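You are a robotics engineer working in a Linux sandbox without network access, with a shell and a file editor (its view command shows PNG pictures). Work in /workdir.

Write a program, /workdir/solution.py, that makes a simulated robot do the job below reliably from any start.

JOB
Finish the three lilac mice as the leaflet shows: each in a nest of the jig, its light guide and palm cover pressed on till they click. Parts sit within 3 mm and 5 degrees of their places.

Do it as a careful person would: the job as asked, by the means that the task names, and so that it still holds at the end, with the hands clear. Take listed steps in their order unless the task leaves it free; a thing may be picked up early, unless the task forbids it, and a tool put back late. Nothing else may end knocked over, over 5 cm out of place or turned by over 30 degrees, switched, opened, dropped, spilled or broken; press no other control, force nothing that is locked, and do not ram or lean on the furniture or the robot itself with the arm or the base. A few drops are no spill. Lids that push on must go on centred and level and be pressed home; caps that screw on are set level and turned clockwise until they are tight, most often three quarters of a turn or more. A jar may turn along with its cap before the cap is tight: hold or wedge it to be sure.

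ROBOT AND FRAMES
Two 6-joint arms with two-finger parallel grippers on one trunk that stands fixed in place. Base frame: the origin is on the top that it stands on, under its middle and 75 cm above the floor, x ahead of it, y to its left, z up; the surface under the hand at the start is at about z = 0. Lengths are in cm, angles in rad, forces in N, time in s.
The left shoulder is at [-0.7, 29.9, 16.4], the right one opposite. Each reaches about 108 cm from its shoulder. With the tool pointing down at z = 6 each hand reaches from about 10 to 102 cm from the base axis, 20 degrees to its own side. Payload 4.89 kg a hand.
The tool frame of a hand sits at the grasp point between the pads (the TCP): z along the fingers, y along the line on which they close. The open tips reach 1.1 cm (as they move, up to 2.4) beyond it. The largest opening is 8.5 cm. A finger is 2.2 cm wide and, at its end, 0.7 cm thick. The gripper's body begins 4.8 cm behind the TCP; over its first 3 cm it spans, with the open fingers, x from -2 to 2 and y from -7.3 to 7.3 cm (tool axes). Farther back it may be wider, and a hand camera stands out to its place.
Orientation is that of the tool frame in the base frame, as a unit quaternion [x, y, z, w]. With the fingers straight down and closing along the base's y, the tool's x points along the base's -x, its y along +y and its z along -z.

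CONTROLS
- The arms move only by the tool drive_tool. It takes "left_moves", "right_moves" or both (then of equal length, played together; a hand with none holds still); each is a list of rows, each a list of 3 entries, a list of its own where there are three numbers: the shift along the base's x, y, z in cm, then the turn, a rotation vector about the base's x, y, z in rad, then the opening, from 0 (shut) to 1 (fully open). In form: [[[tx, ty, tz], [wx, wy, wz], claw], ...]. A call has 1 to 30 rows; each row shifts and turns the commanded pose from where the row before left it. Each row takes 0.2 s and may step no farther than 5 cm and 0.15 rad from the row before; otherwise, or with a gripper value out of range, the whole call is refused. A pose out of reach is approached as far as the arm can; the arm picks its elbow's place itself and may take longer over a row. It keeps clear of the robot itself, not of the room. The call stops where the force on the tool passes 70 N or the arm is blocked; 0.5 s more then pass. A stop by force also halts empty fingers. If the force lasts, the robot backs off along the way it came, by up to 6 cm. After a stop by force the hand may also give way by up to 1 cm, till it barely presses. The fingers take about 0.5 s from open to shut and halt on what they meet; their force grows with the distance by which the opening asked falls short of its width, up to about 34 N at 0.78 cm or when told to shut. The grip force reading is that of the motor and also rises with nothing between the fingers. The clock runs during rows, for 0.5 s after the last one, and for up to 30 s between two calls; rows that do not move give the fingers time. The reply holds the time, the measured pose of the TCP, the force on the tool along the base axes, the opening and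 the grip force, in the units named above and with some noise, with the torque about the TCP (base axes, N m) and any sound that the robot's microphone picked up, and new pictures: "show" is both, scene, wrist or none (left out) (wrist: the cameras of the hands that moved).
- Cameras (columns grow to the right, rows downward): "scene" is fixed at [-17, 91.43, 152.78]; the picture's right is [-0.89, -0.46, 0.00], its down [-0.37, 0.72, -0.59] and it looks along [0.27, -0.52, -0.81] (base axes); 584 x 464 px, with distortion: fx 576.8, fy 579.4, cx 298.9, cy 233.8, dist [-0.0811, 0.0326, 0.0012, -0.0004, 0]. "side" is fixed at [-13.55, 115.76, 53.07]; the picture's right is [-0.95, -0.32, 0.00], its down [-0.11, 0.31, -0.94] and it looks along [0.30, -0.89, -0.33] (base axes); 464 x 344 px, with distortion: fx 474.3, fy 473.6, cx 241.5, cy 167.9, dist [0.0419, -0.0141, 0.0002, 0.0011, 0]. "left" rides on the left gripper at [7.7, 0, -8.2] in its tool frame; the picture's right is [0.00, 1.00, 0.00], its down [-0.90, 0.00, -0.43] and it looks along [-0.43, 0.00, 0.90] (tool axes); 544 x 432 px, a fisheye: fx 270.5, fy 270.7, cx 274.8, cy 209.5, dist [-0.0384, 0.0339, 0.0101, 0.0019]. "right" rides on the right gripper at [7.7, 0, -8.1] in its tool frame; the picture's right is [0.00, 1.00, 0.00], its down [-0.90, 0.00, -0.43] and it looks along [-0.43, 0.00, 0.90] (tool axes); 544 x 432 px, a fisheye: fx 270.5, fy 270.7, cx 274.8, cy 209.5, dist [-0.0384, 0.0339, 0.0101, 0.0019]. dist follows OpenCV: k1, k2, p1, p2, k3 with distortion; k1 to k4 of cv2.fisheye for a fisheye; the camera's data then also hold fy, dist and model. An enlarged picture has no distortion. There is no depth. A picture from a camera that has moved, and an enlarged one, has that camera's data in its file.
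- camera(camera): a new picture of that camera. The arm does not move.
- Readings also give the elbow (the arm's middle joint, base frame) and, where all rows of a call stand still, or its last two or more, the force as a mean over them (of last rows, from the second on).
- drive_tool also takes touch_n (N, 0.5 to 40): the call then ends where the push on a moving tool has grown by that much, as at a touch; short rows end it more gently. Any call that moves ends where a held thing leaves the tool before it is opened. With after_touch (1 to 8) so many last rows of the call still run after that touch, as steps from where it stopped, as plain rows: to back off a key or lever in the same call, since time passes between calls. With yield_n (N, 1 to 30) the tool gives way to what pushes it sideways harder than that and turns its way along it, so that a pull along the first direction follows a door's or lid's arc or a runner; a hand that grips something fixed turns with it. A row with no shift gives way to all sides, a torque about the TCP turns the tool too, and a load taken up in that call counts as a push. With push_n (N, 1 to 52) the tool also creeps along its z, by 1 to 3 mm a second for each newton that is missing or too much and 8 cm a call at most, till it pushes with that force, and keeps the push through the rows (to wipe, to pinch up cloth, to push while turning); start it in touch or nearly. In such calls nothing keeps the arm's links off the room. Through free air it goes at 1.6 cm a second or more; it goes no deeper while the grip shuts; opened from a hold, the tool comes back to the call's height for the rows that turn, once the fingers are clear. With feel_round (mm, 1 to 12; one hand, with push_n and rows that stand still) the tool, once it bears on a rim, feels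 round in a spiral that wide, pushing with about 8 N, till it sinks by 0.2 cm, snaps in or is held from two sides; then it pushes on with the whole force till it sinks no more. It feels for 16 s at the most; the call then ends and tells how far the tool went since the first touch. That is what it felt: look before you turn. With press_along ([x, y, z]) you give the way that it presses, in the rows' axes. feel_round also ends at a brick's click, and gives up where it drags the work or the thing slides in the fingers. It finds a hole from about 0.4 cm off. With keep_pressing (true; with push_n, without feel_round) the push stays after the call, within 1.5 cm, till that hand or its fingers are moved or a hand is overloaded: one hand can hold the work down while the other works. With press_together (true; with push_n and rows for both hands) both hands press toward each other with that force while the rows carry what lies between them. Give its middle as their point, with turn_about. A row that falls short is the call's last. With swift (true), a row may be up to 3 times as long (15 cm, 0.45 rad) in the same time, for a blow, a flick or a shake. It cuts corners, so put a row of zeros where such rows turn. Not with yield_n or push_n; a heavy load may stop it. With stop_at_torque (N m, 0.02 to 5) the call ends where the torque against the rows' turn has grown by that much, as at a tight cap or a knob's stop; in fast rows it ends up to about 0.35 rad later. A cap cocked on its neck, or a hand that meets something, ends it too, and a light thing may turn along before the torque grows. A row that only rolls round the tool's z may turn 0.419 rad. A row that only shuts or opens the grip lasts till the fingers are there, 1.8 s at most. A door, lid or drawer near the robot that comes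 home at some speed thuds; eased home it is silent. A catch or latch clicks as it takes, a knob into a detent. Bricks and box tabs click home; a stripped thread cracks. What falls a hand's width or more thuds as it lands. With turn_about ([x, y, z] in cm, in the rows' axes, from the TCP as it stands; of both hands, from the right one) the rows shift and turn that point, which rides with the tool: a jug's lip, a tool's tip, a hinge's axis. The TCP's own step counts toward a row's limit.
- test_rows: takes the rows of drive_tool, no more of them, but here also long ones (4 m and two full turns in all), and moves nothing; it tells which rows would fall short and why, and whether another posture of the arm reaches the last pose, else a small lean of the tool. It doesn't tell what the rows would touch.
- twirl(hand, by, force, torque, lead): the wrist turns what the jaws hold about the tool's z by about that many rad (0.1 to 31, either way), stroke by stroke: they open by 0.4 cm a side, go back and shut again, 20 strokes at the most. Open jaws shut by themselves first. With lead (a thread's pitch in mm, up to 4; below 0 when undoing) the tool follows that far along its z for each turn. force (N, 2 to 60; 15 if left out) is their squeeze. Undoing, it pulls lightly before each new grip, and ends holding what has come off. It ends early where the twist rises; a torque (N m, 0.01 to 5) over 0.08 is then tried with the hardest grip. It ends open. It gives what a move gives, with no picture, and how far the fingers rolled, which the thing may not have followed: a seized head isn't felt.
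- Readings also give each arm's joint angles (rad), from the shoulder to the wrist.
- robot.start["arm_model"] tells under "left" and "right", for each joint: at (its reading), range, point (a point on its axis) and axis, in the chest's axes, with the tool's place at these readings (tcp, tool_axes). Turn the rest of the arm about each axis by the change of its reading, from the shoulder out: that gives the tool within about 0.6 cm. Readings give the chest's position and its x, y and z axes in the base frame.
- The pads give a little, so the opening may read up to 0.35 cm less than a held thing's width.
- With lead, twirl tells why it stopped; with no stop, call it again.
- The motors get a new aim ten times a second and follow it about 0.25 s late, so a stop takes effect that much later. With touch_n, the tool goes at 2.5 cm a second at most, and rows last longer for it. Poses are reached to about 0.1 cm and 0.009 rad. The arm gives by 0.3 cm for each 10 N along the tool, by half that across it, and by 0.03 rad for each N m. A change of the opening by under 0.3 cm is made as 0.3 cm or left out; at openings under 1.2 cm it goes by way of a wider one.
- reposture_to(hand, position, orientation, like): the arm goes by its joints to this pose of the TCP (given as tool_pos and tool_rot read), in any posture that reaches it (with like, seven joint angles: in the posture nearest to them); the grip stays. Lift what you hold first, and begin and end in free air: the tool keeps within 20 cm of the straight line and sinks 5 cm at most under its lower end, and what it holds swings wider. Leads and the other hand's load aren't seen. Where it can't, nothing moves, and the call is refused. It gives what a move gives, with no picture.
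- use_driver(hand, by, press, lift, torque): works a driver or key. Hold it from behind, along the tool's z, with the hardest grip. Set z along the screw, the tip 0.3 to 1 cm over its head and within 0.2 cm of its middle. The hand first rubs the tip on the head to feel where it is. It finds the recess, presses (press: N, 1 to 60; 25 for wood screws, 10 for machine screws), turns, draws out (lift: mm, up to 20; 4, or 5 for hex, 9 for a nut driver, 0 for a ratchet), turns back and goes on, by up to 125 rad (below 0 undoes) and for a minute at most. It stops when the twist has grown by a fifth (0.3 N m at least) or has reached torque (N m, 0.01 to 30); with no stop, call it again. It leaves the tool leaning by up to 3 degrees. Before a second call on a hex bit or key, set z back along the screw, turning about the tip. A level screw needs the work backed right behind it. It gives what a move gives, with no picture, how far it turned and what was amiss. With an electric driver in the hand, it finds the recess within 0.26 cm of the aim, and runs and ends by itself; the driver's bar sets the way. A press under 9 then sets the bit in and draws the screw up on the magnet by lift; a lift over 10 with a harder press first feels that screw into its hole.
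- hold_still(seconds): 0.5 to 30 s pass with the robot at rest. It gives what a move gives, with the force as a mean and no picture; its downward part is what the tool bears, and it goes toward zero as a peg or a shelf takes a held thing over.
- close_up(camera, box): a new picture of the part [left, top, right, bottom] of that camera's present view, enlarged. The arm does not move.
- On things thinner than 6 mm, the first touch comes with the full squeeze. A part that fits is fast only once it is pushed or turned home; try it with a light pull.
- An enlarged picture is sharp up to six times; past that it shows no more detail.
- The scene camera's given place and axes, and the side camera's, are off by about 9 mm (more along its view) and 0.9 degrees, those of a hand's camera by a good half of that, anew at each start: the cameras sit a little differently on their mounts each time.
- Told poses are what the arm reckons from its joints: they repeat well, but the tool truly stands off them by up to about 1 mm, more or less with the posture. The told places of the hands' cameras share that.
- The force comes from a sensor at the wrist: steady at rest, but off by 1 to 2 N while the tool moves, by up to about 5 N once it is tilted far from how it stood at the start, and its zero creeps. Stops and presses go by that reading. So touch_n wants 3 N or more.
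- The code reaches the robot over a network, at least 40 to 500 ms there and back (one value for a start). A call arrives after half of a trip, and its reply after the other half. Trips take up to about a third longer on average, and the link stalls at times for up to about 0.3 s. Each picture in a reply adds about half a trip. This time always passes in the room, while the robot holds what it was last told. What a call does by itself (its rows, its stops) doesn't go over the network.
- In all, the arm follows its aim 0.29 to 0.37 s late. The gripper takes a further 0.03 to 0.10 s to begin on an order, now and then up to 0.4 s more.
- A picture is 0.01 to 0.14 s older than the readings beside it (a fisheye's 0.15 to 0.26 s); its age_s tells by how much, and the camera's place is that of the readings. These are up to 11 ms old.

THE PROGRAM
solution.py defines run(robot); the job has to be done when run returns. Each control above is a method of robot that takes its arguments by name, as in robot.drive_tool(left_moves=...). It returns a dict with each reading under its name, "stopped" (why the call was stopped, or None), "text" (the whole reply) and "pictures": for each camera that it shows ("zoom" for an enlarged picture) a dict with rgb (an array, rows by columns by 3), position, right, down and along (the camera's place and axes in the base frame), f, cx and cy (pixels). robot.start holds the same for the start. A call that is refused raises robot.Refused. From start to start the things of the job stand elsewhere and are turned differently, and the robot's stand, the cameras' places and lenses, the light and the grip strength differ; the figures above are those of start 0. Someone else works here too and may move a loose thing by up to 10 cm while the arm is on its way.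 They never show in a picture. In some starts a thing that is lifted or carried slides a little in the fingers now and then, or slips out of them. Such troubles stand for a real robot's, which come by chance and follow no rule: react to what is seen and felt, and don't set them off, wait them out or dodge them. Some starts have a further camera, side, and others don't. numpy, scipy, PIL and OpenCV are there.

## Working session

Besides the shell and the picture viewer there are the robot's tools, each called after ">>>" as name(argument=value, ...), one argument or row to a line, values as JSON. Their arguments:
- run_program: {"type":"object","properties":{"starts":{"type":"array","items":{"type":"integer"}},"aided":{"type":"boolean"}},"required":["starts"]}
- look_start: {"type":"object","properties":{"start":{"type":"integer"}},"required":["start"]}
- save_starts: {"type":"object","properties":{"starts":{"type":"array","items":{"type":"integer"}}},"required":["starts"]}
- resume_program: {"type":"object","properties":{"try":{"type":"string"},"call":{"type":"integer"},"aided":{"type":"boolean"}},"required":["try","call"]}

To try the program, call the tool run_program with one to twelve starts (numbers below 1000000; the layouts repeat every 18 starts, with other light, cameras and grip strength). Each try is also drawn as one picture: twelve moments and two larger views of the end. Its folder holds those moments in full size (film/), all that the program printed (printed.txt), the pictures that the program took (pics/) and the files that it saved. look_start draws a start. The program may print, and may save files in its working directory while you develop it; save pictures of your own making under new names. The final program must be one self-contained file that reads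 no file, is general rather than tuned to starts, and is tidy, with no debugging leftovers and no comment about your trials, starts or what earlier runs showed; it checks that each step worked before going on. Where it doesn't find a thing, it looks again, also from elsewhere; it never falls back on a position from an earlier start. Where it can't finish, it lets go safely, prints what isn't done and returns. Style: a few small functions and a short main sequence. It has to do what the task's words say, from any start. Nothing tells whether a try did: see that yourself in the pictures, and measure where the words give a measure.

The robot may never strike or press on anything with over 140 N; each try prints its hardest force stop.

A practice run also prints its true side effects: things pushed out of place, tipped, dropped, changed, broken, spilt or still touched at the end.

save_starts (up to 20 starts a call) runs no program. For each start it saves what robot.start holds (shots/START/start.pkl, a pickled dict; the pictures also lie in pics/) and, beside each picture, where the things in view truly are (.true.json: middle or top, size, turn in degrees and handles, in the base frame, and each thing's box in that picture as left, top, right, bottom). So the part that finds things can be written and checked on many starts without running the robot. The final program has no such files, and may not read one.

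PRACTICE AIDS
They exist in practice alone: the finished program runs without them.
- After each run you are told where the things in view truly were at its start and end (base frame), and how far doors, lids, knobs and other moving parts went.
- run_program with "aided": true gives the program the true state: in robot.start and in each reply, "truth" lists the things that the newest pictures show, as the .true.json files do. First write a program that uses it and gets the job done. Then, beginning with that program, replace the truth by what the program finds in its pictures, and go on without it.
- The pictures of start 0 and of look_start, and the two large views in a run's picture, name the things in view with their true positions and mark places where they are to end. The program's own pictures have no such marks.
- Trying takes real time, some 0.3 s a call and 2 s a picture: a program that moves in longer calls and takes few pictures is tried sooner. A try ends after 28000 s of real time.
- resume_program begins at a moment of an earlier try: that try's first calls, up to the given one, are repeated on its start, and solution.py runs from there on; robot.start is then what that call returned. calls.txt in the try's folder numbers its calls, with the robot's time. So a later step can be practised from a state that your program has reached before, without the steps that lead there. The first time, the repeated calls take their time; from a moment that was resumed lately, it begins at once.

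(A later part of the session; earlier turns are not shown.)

```bash
cd /workdir; cat steps.py
```

```text
# ---------------------------------------------------------------- finding things

SURVEY_YS, ATTEMPTS = range(-36, 63, 14), 16
PLATE_COLOUR = np.array([133, 140, 146])


def measure(arm, kind, guess, limits=None):
    """The pose of a thing near a guess, from a close-up."""
    slack, least_match = limits or kind.lying
    best = best_fit([arm.look(guess[:3, 3], kind.radius)], kind.edges, guess, slack)
    if best.match < least_match:
        raise Trouble(f"the {kind.name} is not where it was expected")
    return best.pose


def fit_anyhow(views, kind, spot, *guesses):
    """The best fit of a thing on a spot of the bench, in any of the ways in which it may lie."""
    guesses += tuple(spot @ kind.rest @ nudge for nudge in (frame(), *kind.nudges))
    fits = [fit(views, kind.edges, guess, kind.lying[0]) for guess in guesses]
    return best_fit(views, kind.edges, max(fits, key=lambda result: result.match).pose, kind.lying[0])


def recognise(arm, kinds, spot):
    """What the thing on a spot of the bench may be; the first kind is the likeliest."""
    view = arm.look((spot @ kinds[0].rest)[:3, 3], kinds[0].radius)
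    fits = [(kind, fit_anyhow([view], kind, spot)) for kind in kinds]
    return [SimpleNamespace(kind=kind, pose=best.pose, match=best.match + 0.06 * (kind is kinds[0]))
            for kind, best in fits if best.match >= kind.lying[1] and best.pose[2, 3] > -2]


def inspect(bench, kind, guess):
    """The pose of a dropped thing, as seen from three sides: a mouse may hide part of it."""
    outlooks, views = [frame(*guess[:2, 3], 15, yaw) for yaw in (-70, 0, 70)], []
    if not bench.arm.reaches(*outlooks):
        bench.swap()
    for outlook in outlooks:
        bench.arm.move(outlook)
        views.append(bench.arm.look(guess[:3, 3], kind.radius))
    best = best_fit(views, kind.edges, guess, kind.lying[0])
    if best.match < 0.7:
        best = fit_anyhow(views, kind, frame(*guess[:2, 3], 0, np.degrees(np.arctan2(-guess[0, 1], guess[1, 1]))), best.pose)
    if best.match < 0.45:
        raise Trouble(f"the {kind.name} is not where it was expected")
    return best.pose


def seated(arm, kind, seat):
    pose = measure(arm, kind, seat)
    if not near(pose, seat, *kind.play):
        raise Trouble(f"the {kind.name} lies askew")
    return pose


def survey(arm, kinds, centre, fitted):
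    """What shows round a point from the arm's present place, the nearest first, leaving out what is already fitted."""
    view = arm.look(np.array([min(centre[0] + 8, LANE_X), arm.pose[1, 3], 0]), 22) if GUIDE in kinds else arm.look()
    for kind, seat in fitted:
        view.blank_out(place(seat, kind.blot))
    spots = [spot for kind in kinds if kind.yaws for spot in search(view, kind, centre, 60)]
    for spot in sorted(spots, key=lambda spot: norm(spot[:2, 3] - centre))[:8]:
        finds = [find for find in recognise(arm, kinds, spot) if all(view.gap(find.pose, seat) > 1 for _, seat in fitted)]
        yield from sorted(finds, key=lambda find: -find.match)


def locate(arm, kinds, centre, fitted=()):
    """The kind and pose of a loose thing near a point, looking from one place after another till it is plain to see."""
    arm.grip(8.5)
    doubtful = []
    for y in sorted(SURVEY_YS, key=lambda y: abs(y - centre[1])):
        outlook = frame(LANE_X, y, HIGH_Z, 0, 12)
        if (not doubtful or abs(y - centre[1]) < 25) and arm.reaches(outlook):
            arm.move(outlook)
            for find in survey(arm, kinds, centre, fitted):
                if find.match > 0.8:
                    return find.kind, find.pose
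                doubtful.append(find)
    if not doubtful:
        raise Trouble(f"no {kinds[0].name} was found")
    find = max(doubtful, key=lambda find: find.match)
    return find.kind, find.pose


def calibrate(arm, jig):
    """Fit the camera's mount and colours, and the jig's pose as this arm reckons it, to pictures of the empty jig."""
    views, state, jig = [], (), frame(*jig[:2, 3], 0, numbers(jig)[3]) @ JIG.rest
    for y, height, yaw, pitch in [(0, 16, 0, 25), (0, 16, 0, -10), (-10, 5, 0, 0), (10, 5, 0, 0), (0, 5, 90, 0), (0, 5, -90, 0)]:
        mark = jig @ frame(-2.8, y)
        outlook = mark @ frame(0, 0, 0, yaw, pitch) @ frame(z=height)
        if arm.reaches(outlook):
            arm.move(outlook)
            views.append(arm.look(mark[:3, 3], 13 if height > 10 else 3))
            result = fit(views, jig_edges, jig, [1, 1, .15, 3, .2, .2] + [.6] * 6, state, reach=1.2)
            state = result.state
    if len(views) < 4 or result.match < 0.3:
        raise Trouble("the jig's marks could not be measured")
    arm.jig, arm.mount = result.pose, arm.mount @ result.shift
    plate = place(arm.jig, patch(range(-6, 7, 2), range(-12, 13, 2), 0))[None]
    colour = np.nanmedian(np.hstack([sample(view.rgb, view.project(plate, result.shift)) for view in views[:2]]), axis=(0, 1))
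    arm.balance = arm.balance * PLATE_COLOUR / colour


class Bench:
    """The two arms, of which one works while the other is parked."""

    def __init__(self, robot):
        self.arm, self.spare = Arm(robot, "right"), Arm(robot, "left")
        self.vacated, self.mice, self.tried, self.done = {}, {}, [], []

    def swap(self):
        self.arm.park()
        self.arm, self.spare = self.spare, self.arm
        self.arm.unpark()

    def set_up(self):
        self.arm.rise(HIGH_Z)
        self.spare.park()
        _, jig = locate(self.arm, [JIG], np.array([LANE_X, 6]))
        calibrate(self.arm, jig)
        self.swap()
        calibrate(self.arm, self.spare.jig)

    def clear_up(self):
        if not self.spare.parked:
            let_go(self.spare)
            self.spare.park()
        let_go(self.arm)

    def tries(self, hand, distance, angle):
        return sum(near(hand, other, distance, angle) for other in self.tried)

    def nest(self, y):
        return self.arm.jig @ frame(y=y) @ MOUSE.seat

    def seat(self, kind, y):
        return self.nest(y) if kind is MOUSE else self.nest(y) @ kind.seat

    def locate(self, kinds, centre):
        fitted = [(kind, self.seat(kind, y)) for kind, y in self.done if (kind is GUIDE) == (GUIDE in kinds)]
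        return locate(self.arm, kinds, centre, fitted + [(LEAFLET, self.arm.jig @ frame(30))] * (MOUSE not in kinds))

    def check_mouse(self, y):
        self.mice[y] = inv(self.arm.jig) @ seated(self.arm, MOUSE, self.nest(y))

    def mouse(self, y):
        """The pose of the mouse in a nest; as it was last seen, if a part hides it now."""
        with suppress(Trouble):
            self.check_mouse(y)
        return self.arm.jig @ self.mice[y]


# ---------------------------------------------------------------- picking up and setting down

def choose_grip(bench, tiers, pose, goals):
    """The first grip with which the working arm, or else the other, reaches both a thing and one of its goals."""
    for tier in tiers:
        for swap in (False, True):
            if swap:
                bench.swap()
            for grip in tier:
                for goal in sorted(goals, key=lambda goal: (goal @ grip)[0, 2]):
                    if bench.arm.reaches(pose @ grip @ frame(z=7), pose @ grip, goal @ grip):
                        return grip, goal
    raise OutOfReach("no grip is within reach")


def ranked(bench, tiers, pose):
    """The grips that come from above: first those not yet tried, and those with the camera away from the leaflet."""
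    def drawbacks(grip):
        return bench.tries(pose @ grip, 0.6, 8), place(pose @ grip, [-8, 0, 0])[0] > pose[0, 3] + 3

    return [sorted((grip for grip in tier if (pose @ grip)[2, 2] > 0.7), key=drawbacks) for tier in tiers]


def feel_height(arm, guide, grip):
    """Correct a guide's height by touching its top, of which the fingers may take only 4 mm."""
    contact = guide @ grip @ frame(z=.43)
    arm.grip(0)
    arm.move(contact @ frame(z=1))
    if not arm.touches(contact @ frame(z=-.6), 3, 0.1):
        raise Trouble("the light guide is not where it was expected")
    guide = guide @ frame(z=(inv(contact) @ arm.pose)[2, 3])
    arm.move(arm.pose @ frame(z=1))
    arm.grip(GUIDE.open)
    return guide


def close_on(arm, kind, put_back_at):
    arm.grip(kind.shut)
    if not arm.holds(kind):
        raise Trouble(f"the {kind.name} was not gripped")
    arm.put_back_at, arm.clicked = put_back_at, False


def pick_up(bench, kind, pose, grip):
    """Look at a thing from close by, grip it and lift it; returns its pose in the hand."""
    arm = bench.arm
    bench.tried.append(pose @ grip)
    arm.grip(kind.open)
    arm.move(pose @ grip @ frame(z=7))
    pose = measure(arm, kind, pose)
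    if kind is GUIDE:
        pose = feel_height(arm, pose, grip)
    else:
        arm.move(pose @ grip @ frame(z=4))
    blocked = arm.touches(pose @ grip, 6)
    if not near(arm.pose @ inv(grip), measure(arm, kind, pose), 0.7):
        raise Trouble(f"the {kind.name} is not between the fingers")
    if not blocked:
        arm.settle(pose @ grip)
    close_on(arm, kind, arm.pose)
    arm.rise(CARRY_Z)
    return inv(grip)


def check_hold(arm, kind, held):
    """The pose of a thing in the hand, which changes when it slides."""
    if not arm.holds(kind):
        raise Trouble(f"the {kind.name} has slipped out")
    return inv(arm.pose) @ measure(arm, kind, arm.pose @ held, kind.in_hand)


def hover(arm, kind, held, goal):
    """Bring a held thing to just over its goal; returns its pose in the hand."""
    arm.move(frame(z=5.5) @ goal @ inv(held))
    for height in kind.hovers:
        arm.touches(frame(z=height) @ goal @ inv(held), 8, 0.5)
        held = check_hold(arm, kind, held)
    return held


def release(arm, opening):
    arm.grip(opening)
    arm.put_back_at = None
    arm.move(arm.pose @ frame(z=5))


def set_down(arm, kind, held, goal):
    arm.settle(frame(z=1.2) @ goal @ inv(held))
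    arm.touches(frame(z=-.3) @ goal @ inv(held), 5)
    release(arm, min(kind.open, 7.8))


def let_go(arm):
    """Put back what the hand still holds, and draw it clear."""
    arm.shift(STILL)
    holding = arm.squeeze > 1.5 and arm.width > 0.15
    if holding and arm.put_back_at is not None:
        with suppress(Trouble):
            arm.rise(CARRY_Z)
            arm.move(frame(z=CARRY_Z - arm.put_back_at[2, 3]) @ arm.put_back_at)
            arm.touches(arm.put_back_at, 4)
    with suppress(Trouble):
        release(arm, arm.width + 1.0 * holding)
    with suppress(Trouble):
        arm.rise(CARRY_Z)


def shift(bench, kind, tiers, pose, spots):
    """Move a thing to one of some spots; returns that spot."""
    grip, spot = choose_grip(bench, tiers, pose, spots)
    held = pick_up(bench, kind, pose, grip)
    set_down(bench.arm, kind, hover(bench.arm, kind, held, spot), spot)
    return spot


def fetch(bench, kind, pose, goal):
    """Pick a thing up. One that lies too awkwardly to go straight to its goal is first shifted to a vacated place."""
    spot = bench.vacated.setdefault(kind.name, pose)
    try:
        grip, _ = choose_grip(bench, ranked(bench, kind.grips, pose), pose, [goal])
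    except OutOfReach:
        pose = shift(bench, kind, ranked(bench, kind.steep, pose), pose, [spot, turned(spot, 180)])
        grip, _ = choose_grip(bench, ranked(bench, kind.grips, pose), pose, [goal])
    return pick_up(bench, kind, pose, grip)


# ---------------------------------------------------------------- rescuing what has slipped out

def lift_out(arm, gap):
    """Take a cover from a gap between the mice, whichever way up it is."""
    arm.grip(8.5)
    arm.move(gap @ frame(0, 0, 10, 90))
    arm.touches(gap @ frame(0, 0, 3.3, 90), 4)
    for opening in np.arange(6.6, 2, -.4):
        arm.grip(opening)
        if arm.squeeze > 4:
            break
    arm.put_back_at = CLEARING @ frame(z=2.4)
    raise Trouble("the palm cover has to be set down first")


def turn_over(bench, pose):
    """Set a tipped cover down to the left of the jig and, if need be, tip it back onto its rim; returns its new pose."""
    spot, pitch = frame(40, bench.arm.jig[1, 3] + 38, 0, 45), np.degrees(np.arctan2(-pose[2, 0], pose[2, 2]))
    rest, grip, landings = max(TIPPED.ways, key=lambda way: way[0][2, :3] @ pose[2, :3])
    if not near(pose, spot @ rest, 2.5, 20):
        grips = [wall_grips(-pitch), wall_grips(*np.array([20, -20, 35, -35]) - pitch)]
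        pose = shift(bench, TIPPED, ranked(bench, grips, pose), pose, [spot @ rest])
    if landings:
        if bench.arm.side != "left":
            bench.swap()
        shift(bench, TIPPED, [[grip]], pose, [spot @ landing for landing in landings])
    return bench.locate([COVER], spot[:2, 3])[1]


def floor_under(arm, foot, opening):
    """How low the fingertips of a vertical hand can get at a place."""
    along, across, height = place(inv(foot) @ arm.jig, FIXTURES).T
    return np.max((height - 2.2 * (np.abs(across) - opening / 2 - .7).clip(0))[np.abs(along) < 1.3], initial=0)


def plan_pinch(arm, guide, spot):
    """How a vertical hand pinches a fallen guide at a spot, and how much room its fingers have there."""
    x, y, _, yaw = numbers(guide @ spot)[:4]
    along, across, height = place(inv(frame(x, y, 0, yaw)) @ guide, GUIDE_BODY).T
    between = (np.abs(along) < 1.3) & (np.abs(across) < 1.5)
    low, high, level = across[between].min(), across[between].max(), height[between].mean()
    foot, opening = frame(x, y, 0, yaw) @ frame(y=(low + high) / 2), max(1.3, high - low + .6)
    floor = floor_under(arm, foot, opening)
    hemmed_in = level < min(floor + .05, 2.5)
    room = min(level - floor_under(arm, foot, .2), 0) - .4 if hemmed_in else min(level + .2 - floor, .5)
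    return SimpleNamespace(foot=foot, level=level, opening=opening, room=room, hemmed_in=hemmed_in,
                           hand=foot @ frame(z=max(floor, level - .4) + 2.3), at_shoulder=any(spot is s for s in FALLEN.shoulders))


def choose_pinch(bench, guide):
    """The spot of a fallen guide that has the most room round it; a shoulder if that will do."""
    def merit(pinch):
        at_leaflet = place(inv(bench.arm.jig) @ pinch.hand, [(-10, 0, 0), (0, 7, 0), (0, -7, 0)])[:, 0].max() > 14
        return pinch.room + .2 * pinch.at_shoulder - .1 * pinch.opening - .2 * bench.tries(pinch.hand, 1, 180) - at_leaflet

    pinches = sorted((plan_pinch(bench.arm, guide, spot) for spot in FALLEN.shoulders + FALLEN.spots), key=merit, reverse=True)
    hand, _ = choose_grip(bench, [[pinch.hand for pinch in pinches[:6]]], frame(), [frame()])
    return next(pinch for pinch in pinches if pinch.hand is hand)


def slide_out(arm, pinch):
    """Lay the shut fingertips on a fallen guide and slide it away from what hems it in."""
    offsets = np.array([(pinch.foot[:3, 3] - point)[:2] for point in place(arm.jig, FIXTURES) if point[2] > pinch.level])
    away = (offsets / (1 + norm(offsets, axis=1, keepdims=True) ** 4)).sum(0)
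    arm.grip(0)
    arm.move(pinch.foot @ frame(z=pinch.level + 3.6))
    arm.touches(pinch.foot @ frame(z=pinch.level + 2.2), 3, 0.1)
    arm.drive([[STILL, STILL, 0]] * 5 + [[[*0.2 * away / norm(away), 0], STILL, 0]] * 12, push_n=7, yield_n=12)


def pinch_up(bench, guide):
    """Lift a fallen guide by its edges; returns its pose in the hand."""
    guide = guide if guide[2, 0] > 0 else guide @ frame(yaw=180)
    pinch, arm = choose_pinch(bench, guide), bench.arm
    arm.grip(pinch.opening)
    arm.move(frame(z=5) @ pinch.hand)
    bench.tried.append(pinch.hand)
    if pinch.hemmed_in:
        slide_out(arm, pinch)
        raise Trouble("the light guide had to be slid out first")
    arm.settle(frame(z=1.5) @ pinch.hand)
    arm.touches(frame(z=-.2) @ pinch.hand, 4, 0.15)
    if arm.pose[2, 3] > pinch.hand[2, 3] + .3:
        raise Trouble("the fingers find no room beside the light guide")
    held = inv(arm.pose) @ guide
    close_on(arm, FALLEN, CLEARING @ frame(z=2.2))
    if arm.touches(frame(z=2) @ arm.pose, 10):
        arm.put_back_at = None
        raise Trouble("the light guide is caught")
    arm.rise(CARRY_Z)
    if not pinch.at_shoulder or held[2, 0] < 0.95:
        raise Trouble("the light guide has to be set down first")
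    return check_hold(arm, FALLEN, held)


def hand_over(bench, held):
    """Pass a guide that is held by its shoulder to the other hand, which takes it by its faces."""
    giver, taker = bench.arm, bench.spare
    giver.move(frame(30, 0, 17, 90 * giver.sign, -45) @ inv(held))
    guide = giver.pose @ check_hold(giver, FALLEN, held)
    grip = max(GUIDE.grips[0], key=lambda grip: (guide @ grip)[0, 0])
    taker.unpark()
    taker.move(guide @ grip @ frame(z=7))
    taker.settle(feel_height(taker, guide, grip) @ grip)
    close_on(taker, GUIDE, giver.put_back_at)
    release(giver, FALLEN.open)
    bench.swap()
    return inv(grip)


# ---------------------------------------------------------------- putting together

def lay_guide(bench, y, held):
    """Bring the guide up against the wall of its groove, and lower it along that till a finger rests on the wall."""
    arm = bench.arm
    for _ in range(5):
        mouse = bench.mouse(y)
        goal, forward = mouse @ frame(z=.8) @ GUIDE.seat @ inv(held), -mouse[:3, 0]
        arm.settle(frame(*-.25 * forward) @ goal)
        free = arm.force
        for _ in range(10):
            arm.shift(0.08 * forward)
            if (free - arm.force) @ forward > 1.3 and (goal - arm.pose)[:3, 3] @ forward < .08:
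                break
        rests = arm.touches(frame(z=-1) @ arm.pose, 5)
        if not arm.holds(GUIDE):
            break
        if rests and arm.pose[2, 3] < mouse[2, 3] + 6.4:
            return release(arm, 1.0)
    raise Trouble("the light guide does not go into its groove")


def lay_cover(bench, y, held):
    """Lower the cover just behind the guide."""
    arm, goal = bench.arm, bench.mouse(y) @ frame(.07) @ COVER.seat @ inv(held)
    arm.settle(frame(z=1.2) @ goal)
    arm.touches(frame(z=.1) @ goal, 4, 0.15)
    arm.settle(frame(z=arm.pose[2, 3] - goal[2, 3]) @ goal)
    release(arm, 7.5)


def press_home(arm, kind, mouse):
    """Press on a part with shut fingers, harder and harder, till it clicks."""
    yaw = 0 if kind is COVER else 90 * np.sign(numbers(inv(mouse) @ arm.pose)[3])
    contact = mouse @ frame(*kind.button, yaw) @ frame(z=2.4)
    arm.grip(0)
    arm.move(frame(z=3) @ contact)
    arm.settle(frame(z=.6) @ contact)
    free = arm.force[2]
    for _ in range(14):
        if arm.clicked or arm.force[2] - free > 48:
            break
        arm.shift([0, 0, -.25])
    arm.shift([0, 0, 4])
    if not arm.clicked:
        raise Trouble(f"the {kind.name} did not click")


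def lay(bench, kind, held, y):
    """Put a held mouse into a nest, or a held part onto the mouse in that nest."""
    held = hover(bench.arm, kind, held, bench.seat(kind, y))
    if kind is MOUSE:
        set_down(bench.arm, kind, held, bench.nest(y))
    else:
        (lay_guide if kind is GUIDE else lay_cover)(bench, y, held)


def secure(bench, kind, y):
    if kind is MOUSE:
        return bench.check_mouse(y)
    mouse = bench.mouse(y)
    seated(bench.arm, kind, mouse @ kind.seat)
    press_home(bench.arm, kind, mouse)
    bench.mouse(y)


def find(bench, kind, y, mishap):
    """The next thing of a kind. After a mishap, look for it at its seat and then round the place of the mishap."""
    arm, seat = bench.arm, bench.seat(kind, y)
    if mishap is None:
        return bench.locate([kind], arm.jig[:2, 3] + kind.supply)
    if norm(mishap - seat[:2, 3]) < 8:
        with suppress(Trouble):
            arm.grip(8.5)
            arm.move(seat @ kind.grips[0][0] @ frame(z=7))
            return kind, measure(arm, kind, seat)
    found, pose = bench.locate([kind] + kind.dropped, mishap)
    if found is kind:
        return kind, pose
    for gap in (arm.jig @ frame((inv(arm.jig) @ pose)[0, 3], y) for y in (-5, 5)):
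        if found is TIPPED and near(gap, arm.jig, 9) and norm((pose - gap)[:2, 3]) < 2.5:
            lift_out(arm, gap)
    pose = inspect(bench, found, pose)
    return (kind if pose[2, 2] > 0.95 and pose[2, 3] < 3 else found), pose


def install(bench, kind, y):
    mishap = None
    for _ in range(ATTEMPTS):
        try:
            found, pose = find(bench, kind, y, mishap)
            if found is TIPPED:
                pose = turn_over(bench, pose)
            if found is FALLEN:
                lay(bench, kind, hand_over(bench, pinch_up(bench, pose)), y)
            elif not (kind is GUIDE and near(pose, bench.seat(kind, y), 1) and near(pose, bench.mouse(y) @ kind.seat, *kind.play)):
                lay(bench, kind, fetch(bench, kind, pose, bench.seat(kind, y)), y)
            secure(bench, kind, y)
            return bench.done.append((kind, y))
        except Trouble as trouble:
            print(f"Trying again: {trouble}.")
            bench.clear_up()
            mishap = bench.arm.pose[:2, 3]
    raise Trouble(f"the {kind.name} could not be fitted")


def run(robot):
    bench, to_do = Bench(robot), [(kind, y) for kind in (MOUSE, GUIDE, COVER) for y in NEST_YS]
    try:
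        bench.set_up()
        while to_do:
            install(bench, *to_do[0])
            to_do.pop(0)
    except (Trouble, robot.Refused) as trouble:
        print(f"Stopped: {trouble}. Not done:", ", ".join(f"{kind.name} {NEST_YS.index(y) + 1}" for kind, y in to_do))
    with suppress(Trouble, robot.Refused):
        bench.clear_up()
        bench.arm.rise(HIGH_Z)
```

```bash
cd /workdir; cat core.py arm.py steps.py > main.py; cmp main.py keep/main_050.py; cat solution.py; echo ---; cat plain.py; echo ---; cat inject.py; echo ---; cat res.py; echo ---; cat spy.py; echo ---; cat exp4.py; cat lg.sh pts.sh
```

```text
import sys; sys.path.insert(0,'/workdir')
from exp4 import run
---
"""dev: the real run(), logged, with the bench saved at each item"""
import devrun, main as M
def f(R):
    inst=M.install
    def install(b,kind,y):
        devrun.save(R,b); R.note('ITEM',kind.name,y); return inst(b,kind,y)
    M.install=install; M.run(R)
def run(robot): devrun.run(robot,f)
---
"""dev: whole job with drops put in at random rows of the carries"""
import devrun, main as M, numpy as np
P={'mouse':0,'light guide':1,'palm cover':.8,'fallen light guide':0,'tipped palm cover':0}
def f(R,P=P):
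    rng=np.random.default_rng(int(abs(R.start['left_tool_pos'][0]*1000+R.start['right_tool_pos'][1]*77)))
    st=dict(left=None,n=0,arm=None); hold0,drive0=M.close_on,M.Arm.drive
    def hold(arm,kind,*a,**k):
        st['left']=None; r=hold0(arm,kind,*a,**k)
        if st['n']<1 and rng.random()<P[kind.name]: st.update(left=int(rng.integers(2,24 if kind is not M.MOUSE else 32)),arm=arm,kind=kind)
        return r
    def drive(arm,rows,**o):
        if st['left'] is not None and arm is st['arm']:
            if arm.put_back_at is None or len(rows)==1 and arm.pose[2,3]<8.5: st['left']=None
            elif st['left']>=len(rows): st['left']-=len(rows)
            else:
                k=st['left']; st['left']=None; st['n']+=1; c=min(1,(float(arm.width)+1.2)/8.5)
                rr=rows[max(0,k-27):k]+[[a,b,c] for a,b,_ in rows[k:k+2]]
                if k>27: drive0(arm,rows[:k-27])
                arm.read(arm.robot.drive_tool(**{arm.side+'_moves':rr+[[M.STILL,M.STILL,c]]}))
                reply=dict(drive0(arm,[])); reply['stopped']='INJECTED '+st['kind'].name
                return reply
        return drive0(arm,rows,**o)
    M.close_on,M.Arm.drive=hold,drive
    b=M.Bench(R); b.set_up(); fails=0
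    for kind in (M.MOUSE,M.GUIDE,M.COVER):
        for y in M.NEST_YS:
            st['n']=0; devrun.save(R,b); R.note('ITEM',kind.name,y)
            try: M.install(b,kind,y)
            except M.Trouble as t:
                M.print('FAILED',kind.name,y); fails+=1
                if kind is M.MOUSE or fails>1: return
    b.clear_up(); b.arm.rise(38)
def run(robot):
    pr=None
    devrun.run(robot,f)
---
"""dev: go on from a logged moment, as after a mishap"""
import devrun, main as M, numpy as np, glob, re, pickle
def where(start):
    def hit(l):
        m=re.search(r" t ([\d.]+) p (\[.*?\])",l)
        return m and abs(float(m[1])-start['time'])<.35 and min(np.linalg.norm(np.subtract(eval(m[2]),start[h+'_tool_pos'])) for h in ('left','right'))<.3
    for f in sorted(glob.glob('/workdir/runs/*/spy.txt')):
        item=None
        for l in open(f):
            w=l.split()
            if len(w)>1 and w[1]=='ITEM': item=(int(w[0]),' '.join(w[2:-1]),int(w[-1]))
            if item and hit(l): return f[:-7],item
def f(R,more=0,mishap=True):
    d,(n,name,y)=where(R.start); b=devrun.restore(R,f'{d}bench{n}.pkl'); R.note('FROM',d,n,name,y)
    b.tried=[]; b.vacated=getattr(b,'vacated',{})
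    if b.arm.pose[0,3]<0: b.arm,b.spare=b.spare,b.arm
    for a in (b.arm,b.spare): a.put_back_at=None; a.claw=float(np.clip(a.width/8.5,0,1)) if a.squeeze<1.5 else 0.; a.parked=a.pose[0,3]<0
    todo=[(k,yy) for k in (M.MOUSE,M.GUIDE,M.COVER) for yy in M.NEST_YS]
    i=[(k.name,yy) for k,yy in todo].index((name,y)); b.done,todo=todo[:i],todo[i:][:1+more]
    b.clear_up(); find0=M.find; st=[mishap]
    def find(bench,kind,y,m):
        if st[0]: m=bench.arm.pose[:2,3]; st[0]=False
        return find0(bench,kind,y,m)
    M.find=find
    for k,yy in todo:
        devrun.save(R,b); R.note('ITEM',k.name,yy); M.install(b,k,yy); M.print('DONE',k.name,yy)
    b.clear_up()
def run(robot,**k): devrun.run(robot,lambda R:f(R,**k))
---
import pickle,time,numpy as np
class Spy:
    """records pictures and short notes of every call"""
    def __init__(s,r): s._r=r; s.start=r.start; s.Refused=r.Refused; s.pics=[]; s.n=0; s.truth=r.start.get('truth'); s.f=open('spy.txt','w'); s.tag=''; s.last=r.start
    def note(s,*a): print(s.n,*a,file=s.f,flush=True)
    def __getattr__(s,name):
        def call(**k):
            s.n+=1; r=getattr(s._r,name)(**k)
            if name=='test_rows': s.note('  test',r['text'][:150].replace('\n',' ')); return r
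            if 'left_tool_pos' in r: s.last=r
            if r.get('truth'): s.truth=r['truth']
            for c,p in (r.get('pictures') or {}).items(): s.pics.append(dict(n=s.n,h=k.get('camera',c),pic=p,truth=r.get('truth'),tag=s.tag,reply={a:b for a,b in s.last.items() if a not in('pictures','text','truth','arm_model')}))
            if name=='drive_tool':
                h='left' if 'left_moves' in k else 'right'
                extra=' '.join(l for l in r['text'].split('\n') if not l.startswith(('left_','right_','chest','time','left joints','right joints','truth')))
                s.note('  ',h[0],len(k[h+'_moves']),{a:b for a,b in k.items() if 'moves' not in a} or '','t',r['time'],'p',r[h+'_tool_pos'],'F',r[h+'_ft_force'],'w',r[h+'_width'],'g',r[h+'_grasp_force'],extra[:160])
            return r
        return call
    def dump(s): pickle.dump(s.pics,open('log.pkl','wb'))
---
import devrun, res, main as M, numpy as np, pickle
from main import *
def f(R):
    d,(n,name,y)=res.where(R.start); b=devrun.restore(R,f'{d}bench{n}.pkl'); a=b.arm if b.arm.pose[0,3]>0 else b.spare
    a.put_back_at=None; a.claw=1.; a.grip(8.5); a.rise(20)
    t=[t for t in R.truth if t['name']=='bare lilac mouse' and t['tilt']>60]; print(a.side,t)
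    a.move(frame(32,20,38,0,12)); a.look()
    t=[t for t in R.truth if t['name']=='bare lilac mouse' and t['tilt']>60]; print(t); c=np.array(t[0]['centre'])
    a.look(c,8)
    for yaw in (-70,0,70): a.move(frame(*c[:2],15,yaw)); a.look(c,8)
def run(robot): devrun.run(robot,f)
#!/bin/bash
# lg.sh RUN from to
awk -v a=$2 -v b=$3 '$1>=a && $1<=b' runs/$1*/spy.txt | grep -v "test every" | sed 's/  */ /g; s/\[ /[/g; s/ \]/]/g; s/stopped in row/STOP/; s/the force on the tool changed by as much.*/touch/; s/(right hand)://; s/(left hand)://' | sed "s,stops so far: [0-9]*\, the hardest at [0-9]* N,," | cut -c1-${4:-150}
#!/bin/bash
# pts.sh RUN : resume points (calls.txt numbers) of the first trouble of each item
python3 - $1 <<'PY'
import sys,re
d='runs/'+sys.argv[1]; C=[l for l in open(d+'/calls.txt')]; t=0; item=''; first=False; o=[]
for l in open(d+'/spy.txt'):
    m=re.search(r" t ([\d.]+) p",l)
    if m: t=float(m[1])
    if ' ITEM ' in l: item=' '.join(l.split()[2:]); first=True
    if 'PRINT' in l and first:
        first=False; c=min((c for c in C if 'drive_tool' in c),key=lambda c:abs(float(re.findall(r"[\d.]+",c)[-1])-t)); o.append(f"{item}: {c.split()[0]}")
print(sys.argv[1],'; '.join(o))
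PY
```

```bash
cd /workdir; printf "import sys; sys.path.insert(0,'/workdir')\nfrom plain import run\n" > solution.py; cat devrun.py; df -h . | tail -1; nproc
```

```text
"""dev wrapper: logs every measurement against the truth"""
import numpy as np, traceback, pickle, time
import main
from spy import Spy
np.set_printoptions(suppress=True,linewidth=200,precision=2)
KEY={'tipped palm cover':'cover','fallen light guide':'guide','mouse':'lilac mouse','light guide':'guide','palm cover':'cover'}
def wrap(robot):
    R=Spy(robot); st={}
    look0,fit0,meas0,cal0=main.Arm.look,main.best_fit,main.measure,main.calibrate
    def look(a,*x,**k):
        v=look0(a,*x,**k); R.pics[-1].update(pose=v.pose.copy(),balance=a.balance,hand=a.pose.copy()); return v
    def fit(*a,**k):
        st['f']=fit0(*a,**k); st.setdefault('all',[]).append(st['f']); return st['f']
    def cal(arm,jig):
        cal0(arm,jig); R.note('CAL',arm.side,main.numbers(jig),main.numbers(arm.jig),arm.balance)
    def measure(arm,kind,guess,*a,**k):
        p=None
        try:
            p=meas0(arm,kind,guess,*a,**k); return p
        finally:
            b=st['f']; n=main.numbers(b.pose)
            R.pics[-1].update(kind=kind.name,guess=guess,fit=b.pose,match=b.match,tag=traceback.extract_stack()[-2].name)
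            s=f"M {R.pics[-1]['tag']} {arm.side[0]} {kind.name[-5:]} #{len(R.pics)-1} m={b.match:.2f} {'' if p is not None else 'NONE'} at {n[:4]} d {main.numbers(np.linalg.inv(guess)@b.pose)}"
            T=[t for t in (R.truth or []) if KEY.get(kind.name,'?') in t['name'] and 'size' in t]
            if T:
                c=main.place(b.pose,[0,0,1.9 if kind.name=='mouse' else 0]); t=min(T,key=lambda t:np.linalg.norm(c-t['centre']))
                s+=f" err {c-t['centre']} {(n[3]-t['yaw']-90+180)%360-180:.1f} tilt {t['tilt']}"
            R.note(s)
    rec0=main.recognise
    def recognise(arm,kinds,spot):
        st['all']=[]; p=rec0(arm,kinds,spot)
        k,b=max(zip(kinds,st['all'][-len(kinds):]),key=lambda kb:kb[1].match+.06*(kb[0] is kinds[0]))
        R.pics[-1].update(kind=k.name,guess=spot,fit=b.pose,match=b.match,tag='recognise')
        T=[t for t in (R.truth or []) if KEY.get(k.name,'?') in t['name'] and 'size' in t]; c=b.pose[:3,3]
        t=min(T,key=lambda t:np.linalg.norm(c-t['centre'])) if T else None
        R.note(f"R {arm.side[0]} {k.name[:6]} #{len(R.pics)-1} m={np.array([x.match for x in st['all']])} {'' if p else 'NONE'} at {main.numbers(b.pose)}",*((t['centre'],t['tilt']) if t else ()))
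        return p
    main.recognise=recognise
    ins0,cp0=main.inspect,main.choose_pinch
    def inspect(arm,*a):
        st['f']=None
        try: return ins0(arm,*a)
        finally:
            b=st['f']; kind=a[0] if len(a)>1 else main.FALLEN
            if b:
                p=b.pose
                for e in R.pics[-3:]: e.update(kind=kind.name,guess=a[-1],fit=p,match=b.match,tag='inspect')
                T=[t for t in (R.truth or []) if KEY[kind.name] in t['name'] and 'size' in t]; t=min(T,key=lambda t:np.linalg.norm(p[:3,3]-t['centre'])) if T else None
                R.note(f"I #{len(R.pics)-2} m={b.match:.2f} at {main.numbers(p)} up {p[2,0]:.2f}",*(('err',p[:3,3]-t['centre'],t['tilt']) if t else ()))
    def cp(b,g):
        p=cp0(b,g); R.note(f"P room {p.room:.2f} level {p.level:.2f} open {p.opening:.1f} sh {p.at_shoulder} hem {p.hemmed_in} hand {main.numbers(p.hand)[:4]}"); return p
    main.inspect,main.choose_pinch=inspect,cp
    def pr(*a): R.note('PRINT',*a); ('INJECTED' in str(a) or 'first' in str(a)) or print(R.n,' '.join(map(str,a)).replace('Trying again: ','').replace('the ','').replace('light ','').replace(' where it was expected',' there').replace('arm did not arrive','')[:52])
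    main.Arm.look,main.best_fit,main.measure,main.calibrate,main.print=look,fit,measure,cal,pr
    return R
def run(robot,f=None):
    R=wrap(robot); t=time.time()
    try: (f or main.run)(R)
    except Exception: s=traceback.format_exc(); R.note(s); print(s[-120:])
    finally: R.dump(); print('calls',R.n,'pics',len(R.pics),'t',R.last['time'],'real',round(time.time()-t))

def save(R,b,name=None):
    rs=b.arm.robot; b.arm.robot=b.spare.robot=None; done,b.done=b.done,[]
    pickle.dump(b,open(name or f'bench{R.n}.pkl','wb')); b.arm.robot=b.spare.robot=rs; b.done=done; R.note('SAVED')
def restore(R,path):
    b=pickle.load(open(path,'rb'))
    for a in (b.arm,b.spare): a.robot=R; a.read(R.start)
    return b
/dev/vda        252G   13G   69G  16% /
2
```

>>> run_program(
  starts=[322,323,324,325,326,327,328,329,330,331,332,333],
)

```text
start 322: the program ran to its end; ended at 1023 s after 543 calls; force stops 0; side effects: none; picture: runs/052_start322/film.png
truly, at the start (base frame, cm): bare lilac mouse middle [13.8, 0.6, 1.9], turned 149.0 degrees; bare lilac mouse middle [38.0, 27.1, 1.9], turned 159.0 degrees; bare lilac mouse middle [39.6, 48.7, 1.9], turned -53.0 degrees; pink light guide middle [28.8, -23.8, 1.6], turned -90.0 degrees; lilac palm cover middle [27.6, -34.0, 1.6], turned -96.0 degrees; pink light guide middle [37.0, -23.8, 1.6], turned -90.0 degrees; lilac palm cover middle [35.9, -32.4, 1.6], turned -92.0 degrees; pink light guide middle [45.2, -23.8, 1.6], turned -90.0 degrees; lilac palm cover middle [44.2, -33.5, 1.6], turned -105.0 degrees; leaflet middle [60.5, 7.1, 13.3], turned -74.0 degrees; right mouse button middle [40.6, 28.9, 2.7], turned to -0.0 degrees (shut 0.0, open 1.0); yellow speed button middle [38.3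, 28.0, 3.4], slid to -0.0 (shut 0.0, open 0.1); scroll wheel middle [39.2, 30.3, 2.4], turned to -0.0 degrees (shut 0.0, open 360.0); left mouse button middle [37.2, 30.2, 2.7], turned to -0.0 degrees (shut 0.0, open 1.0); yellow thumb button middle [35.5, 29.4, 2.2], slid to -0.0 (shut 0.0, open 0.1); brass weight middle [43.0, -70.0, 0.8], turned -90.0 degrees
truly, at the end (base frame, cm): bare lilac mouse middle [37.7, 10.0, 2.9], turned -90.0 degrees; bare lilac mouse middle [37.6, -10.0, 2.9], turned -91.0 degrees; bare lilac mouse middle [37.7, 0.0, 2.9], turned -90.0 degrees; pink light guide middle [38.7, 10.0, 3.8], turned -90.0 degrees; lilac palm cover middle [41.5, 10.0, 3.4], turned -90.0 degrees; pink light guide middle [38.8, 0.0, 3.8], turned -90.0 degrees; lilac palm cover middle [41.6, 0.0, 3.4], turned -90.0 degrees; pink light guide middle [38.7, -10.0, 3.8], turned -91.0 degrees; lilac palm cover middle [41.5, -10.1, 3.4], turned -91.0 degrees; yellow speed button middle [36.7, 10.0, 4.4], slid to -0.0 (shut 0.0, open 0.1); right mouse button middle [35.0, 11.8, 3.7], turned to -0.0 degrees (shut 0.0, open 1.0); left mouse button middle [35.0, 8.1, 3.7], turned to -0.0 degrees (shut 0.0, open 1.0); leaflet middle [60.4, 7.1, 13.3], turned -74.0 degrees; yellow thumb button middle [36.4, 6.9, 3.2], slid to -0.0 (shut 0.0, open 0.1); yellow speed button middle [36.8, 0.0, 4.4], slid to -0.0 (shut 0.0, open 0.1); scroll wheel middle [34.2, 10.0, 3.4], turned to 0.0 degrees (shut 0.0, open 360.0)
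truly, parts that move: right mouse button turns from 0 (shut) to 1 (open) degrees: -0 at the start, -0 to -0 on the way, -0 at the end; yellow speed button slides from 0 (shut) to 1 (open) mm: -0 at the start, -0 to -0 on the way, -0 at the end; scroll wheel turns from 0 (shut) to 360 (open) degrees: -0 at the start, -0 to -0 on the way, 0 at the end; left mouse button turns from 0 (shut) to 1 (open) degrees: -0 at the start, -0 to -0 on the way, -0 at the end; yellow thumb button slides from 0 (shut) to 1 (open) mm: -0 at the start, -0 to -0 on the way, -0 at the end; right mouse button turns from 0 (shut) to 1 (open) degrees: -0 at the start, -0 to -0 on the way, -0 at the end; right mouse button turns from 0 (shut) to 1 (open) degrees: -0 at the start, -0 to -0 on the way, -0 at the end; right mouse button turns from 0 (shut) to 1 (open) degrees: -0 at the start, -0 to -0 on the way, -0 at the end
95 left : stopped in row 5 (left hand): held thing left
287 left : stopped in row 4 (left hand): held thing left
314 fallen guide was not gripped.
calls 543 pics 110 t 1022.8 real 1757

start 323: the program ran to its end; ended at 954 s after 475 calls; force stops 0; side effects: none; picture: runs/052_start323/film.png
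truly, at the start (base frame, cm): bare lilac mouse middle [13.2, -8.8, 1.9], turned -7.0 degrees; bare lilac mouse middle [13.8, 26.4, 1.9], turned 74.0 degrees; bare lilac mouse middle [35.2, 46.3, 1.9], turned 66.0 degrees; pink light guide middle [23.8, -28.8, 1.6], turned -90.0 degrees; lilac palm cover middle [23.5, -39.0, 1.6], turned -92.0 degrees; pink light guide middle [32.0, -28.8, 1.6], turned -90.0 degrees; lilac palm cover middle [31.2, -37.1, 1.6], turned -94.0 degrees; pink light guide middle [40.2, -28.8, 1.6], turned -90.0 degrees; lilac palm cover middle [38.9, -39.1, 1.6], turned -88.0 degrees; leaflet middle [56.0, -9.3, 13.3], turned -81.0 degrees; yellow scroll wheel middle [31.0, -74.5, 1.8], turned -90.0 degrees; blue click switch middle [24.5, -73.5, 1.6], turned -90.0 degrees; green circuit board middle [31.6, -84.2, 2.1], turned -90.0 degrees; brass weight middle [38.0, -75.0, 0.8], turned -90.0 degrees; grey bottom shell middle [31.0, -98.0, 1.8], turned -90.0 degrees; leaflet middle [55.9, -98.0, 13.3], turned -90.0 degrees
truly, at the end (base frame, cm): bare lilac mouse middle [32.7, 5.0, 2.9], turned -90.0 degrees; bare lilac mouse middle [32.7, -5.1, 2.9], turned -90.0 degrees; bare lilac mouse middle [32.7, -15.1, 2.9], turned -92.0 degrees; pink light guide middle [33.8, 5.0, 3.8], turned -89.0 degrees; lilac palm cover middle [36.6, 5.0, 3.4], turned -89.0 degrees; pink light guide middle [33.8, -5.1, 3.8], turned -90.0 degrees; lilac palm cover middle [36.6, -5.1, 3.4], turned -90.0 degrees; pink light guide middle [33.8, -15.1, 3.8], turned -92.0 degrees; lilac palm cover middle [36.6, -15.2, 3.4], turned -91.0 degrees; yellow speed button middle [31.8, 5.0, 4.4], slid to -0.0 (shut 0.0, open 0.1); right mouse button middle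 [30.1, 6.8, 3.7], turned to -0.0 degrees (shut 0.0, open 1.0); left mouse button middle [30.1, 3.1, 3.7], turned to -0.0 degrees (shut 0.0, open 1.0); yellow thumb button middle [31.5, 1.9, 3.2], slid to -0.0 (shut 0.0, open 0.1); scroll wheel middle [29.3, 5.0, 3.4], turned to -0.0 degrees (shut 0.0, open 360.0); yellow speed button middle [31.7, -5.1, 4.4], slid to -0.0 (shut 0.0, open 0.1); right mouse button middle [30.0, -3.2, 3.7], turned to -0.0 degrees (shut 0.0, open 1.0)
truly, parts that move: yellow thumb button slides from 0 (shut) to 1 (open) mm: -0 at the start, -0 to -0 on the way, -0 at the end; left mouse button turns from 0 (shut) to 1 (open) degrees: -0 at the start, -0 to -0 on the way, -0 at the end; yellow speed button slides from 0 (shut) to 1 (open) mm: -0 at the start, -0 to -0 on the way, -0 at the end; right mouse button turns from 0 (shut) to 1 (open) degrees: -0 at the start, -0 to -0 on the way, -0 at the end; scroll wheel turns from 0 (shut) to 360 (open) degrees: -0 at the start, -0 to -0 on the way, -0 at the end; left mouse button turns from 0 (shut) to 1 (open) degrees: -0 at the start, -0 to -0 on the way, -0 at the end; left mouse button turns from 0 (shut) to 1 (open) degrees: -0 at the start, -0 to -0 on the way, -0 at the end; right mouse button turns from 0 (shut) to 1 (open) degrees: -0 at the start, -0 to -0 on the way, -0 at the end
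calls 475 pics 90 t 954.2 real 1619

start 324: the program ran to its end; ended at 878 s after 472 calls; force stops 0; side effects: none; picture: runs/052_start324/film.png
truly, at the start (base frame, cm): bare lilac mouse middle [26.8, 18.0, 1.9], turned -22.0 degrees; bare lilac mouse middle [42.2, 19.2, 1.9], turned -19.0 degrees; bare lilac mouse middle [23.6, 35.3, 1.9], turned 176.0 degrees; pink light guide middle [28.8, -33.8, 1.6], turned -90.0 degrees; lilac palm cover middle [28.0, -43.6, 1.6], turned -89.0 degrees; pink light guide middle [37.0, -33.8, 1.6], turned -90.0 degrees; lilac palm cover middle [36.7, -42.6, 1.6], turned -92.0 degrees; pink light guide middle [45.2, -33.8, 1.6], turned -90.0 degrees; lilac palm cover middle [45.7, -42.6, 1.6], turned -82.0 degrees; leaflet middle [65.3, -10.2, 13.3], turned -90.0 degrees; left mouse button middle [43.1, 16.1, 2.7], turned to -0.0 degrees (shut 0.0, open 1.0); yellow thumb button middle [44.7, 17.0, 2.2], slid to -0.0 (shut 0.0, open 0.1); scroll wheel middle [41.1, 16.0, 2.4], turned to -0.0 degrees (shut 0.0, open 360.0); yellow speed button middle [41.9, 18.3, 3.4], slid to -0.0 (shut 0.0, open 0.1); right mouse button middle [39.6, 17.3, 2.7], turned to -0.0 degrees (shut 0.0, open 1.0); brass weight middle [43.0, -80.0, 0.8], turned -90.0 degrees
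truly, at the end (base frame, cm): bare lilac mouse middle [37.6, -10.1, 2.9], turned -89.0 degrees; bare lilac mouse middle [37.6, -20.0, 2.9], turned -90.0 degrees; bare lilac mouse middle [37.7, 0.0, 2.9], turned -89.0 degrees; pink light guide middle [38.7, 0.1, 3.8], turned -89.0 degrees; lilac palm cover middle [41.5, 0.1, 3.4], turned -89.0 degrees; pink light guide middle [38.7, -10.1, 3.8], turned -89.0 degrees; lilac palm cover middle [41.5, -10.0, 3.4], turned -89.0 degrees; pink light guide middle [38.7, -20.0, 3.8], turned -90.0 degrees; lilac palm cover middle [41.5, -20.0, 3.4], turned -90.0 degrees; yellow speed button middle [36.7, 0.0, 4.4], slid to -0.0 (shut 0.0, open 0.1); left mouse button middle [35.0, -1.8, 3.7], turned to -0.0 degrees (shut 0.0, open 1.0); right mouse button middle [35.0, 1.8, 3.7], turned to -0.0 degrees (shut 0.0, open 1.0); yellow thumb button middle [36.5, -3.1, 3.2], slid to -0.0 (shut 0.0, open 0.1); scroll wheel middle [34.2, 0.0, 3.4], turned to 0.0 degrees (shut 0.0, open 360.0); yellow speed button middle [36.7, -10.1, 4.4], slid to -0.0 (shut 0.0, open 0.1); right mouse button middle [35.0, -8.3, 3.7], turned to -0.0 degrees (shut 0.0, open 1.0)
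truly, parts that move: left mouse button turns from 0 (shut) to 1 (open) degrees: -0 at the start, -0 to -0 on the way, -0 at the end; yellow thumb button slides from 0 (shut) to 1 (open) mm: -0 at the start, -0 to -0 on the way, -0 at the end; scroll wheel turns from 0 (shut) to 360 (open) degrees: -0 at the start, -0 to 0.3 on the way, 0 at the end; yellow speed button slides from 0 (shut) to 1 (open) mm: -0 at the start, -0 to -0 on the way, -0 at the end; right mouse button turns from 0 (shut) to 1 (open) degrees: -0 at the start, -0 to -0 on the way, -0 at the end; right mouse button turns from 0 (shut) to 1 (open) degrees: -0 at the start, -0 to -0 on the way, -0 at the end; right mouse button turns from 0 (shut) to 1 (open) degrees: -0 at the start, -0 to -0 on the way, -0 at the end; right mouse button turns from 0 (shut) to 1 (open) degrees: -0 at the start, -0 to -0 on the way, -0 at the end
71 left : stopped in row 23 (left hand): held thing lef
calls 472 pics 94 t 877.9 real 1423

start 325: the program ran to its end; ended at 860 s after 496 calls; force stops 0; side effects: none; picture: runs/052_start325/film.png
truly, at the start (base frame, cm): bare lilac mouse middle [31.9, 17.0, 1.9], turned -62.0 degrees; bare lilac mouse middle [18.2, 31.6, 1.9], turned 66.0 degrees; bare lilac mouse middle [37.8, 37.4, 1.9], turned 176.0 degrees; pink light guide middle [23.8, -28.8, 1.6], turned -90.0 degrees; lilac palm cover middle [24.6, -37.3, 1.6], turned -87.0 degrees; pink light guide middle [32.0, -28.8, 1.6], turned -90.0 degrees; lilac palm cover middle [31.9, -37.4, 1.6], turned -93.0 degrees; pink light guide middle [40.2, -28.8, 1.6], turned -90.0 degrees; lilac palm cover middle [39.4, -38.0, 1.6], turned -83.0 degrees; leaflet middle [58.0,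 -9.9, 13.3], turned -82.0 degrees; yellow thumb button middle [32.3, 13.7, 2.2], slid to -0.0 (shut 0.0, open 0.1); yellow speed button middle [31.1, 16.5, 3.4], slid to -0.0 (shut 0.0, open 0.1); left mouse button middle [30.4, 14.1, 2.7], turned to -0.0 degrees (shut 0.0, open 1.0); scroll wheel middle [28.9, 15.3, 2.4], turned to -0.0 degrees (shut 0.0, open 360.0); right mouse button middle [28.7, 17.3, 2.7], turned to -0.0 degrees (shut 0.0, open 1.0)
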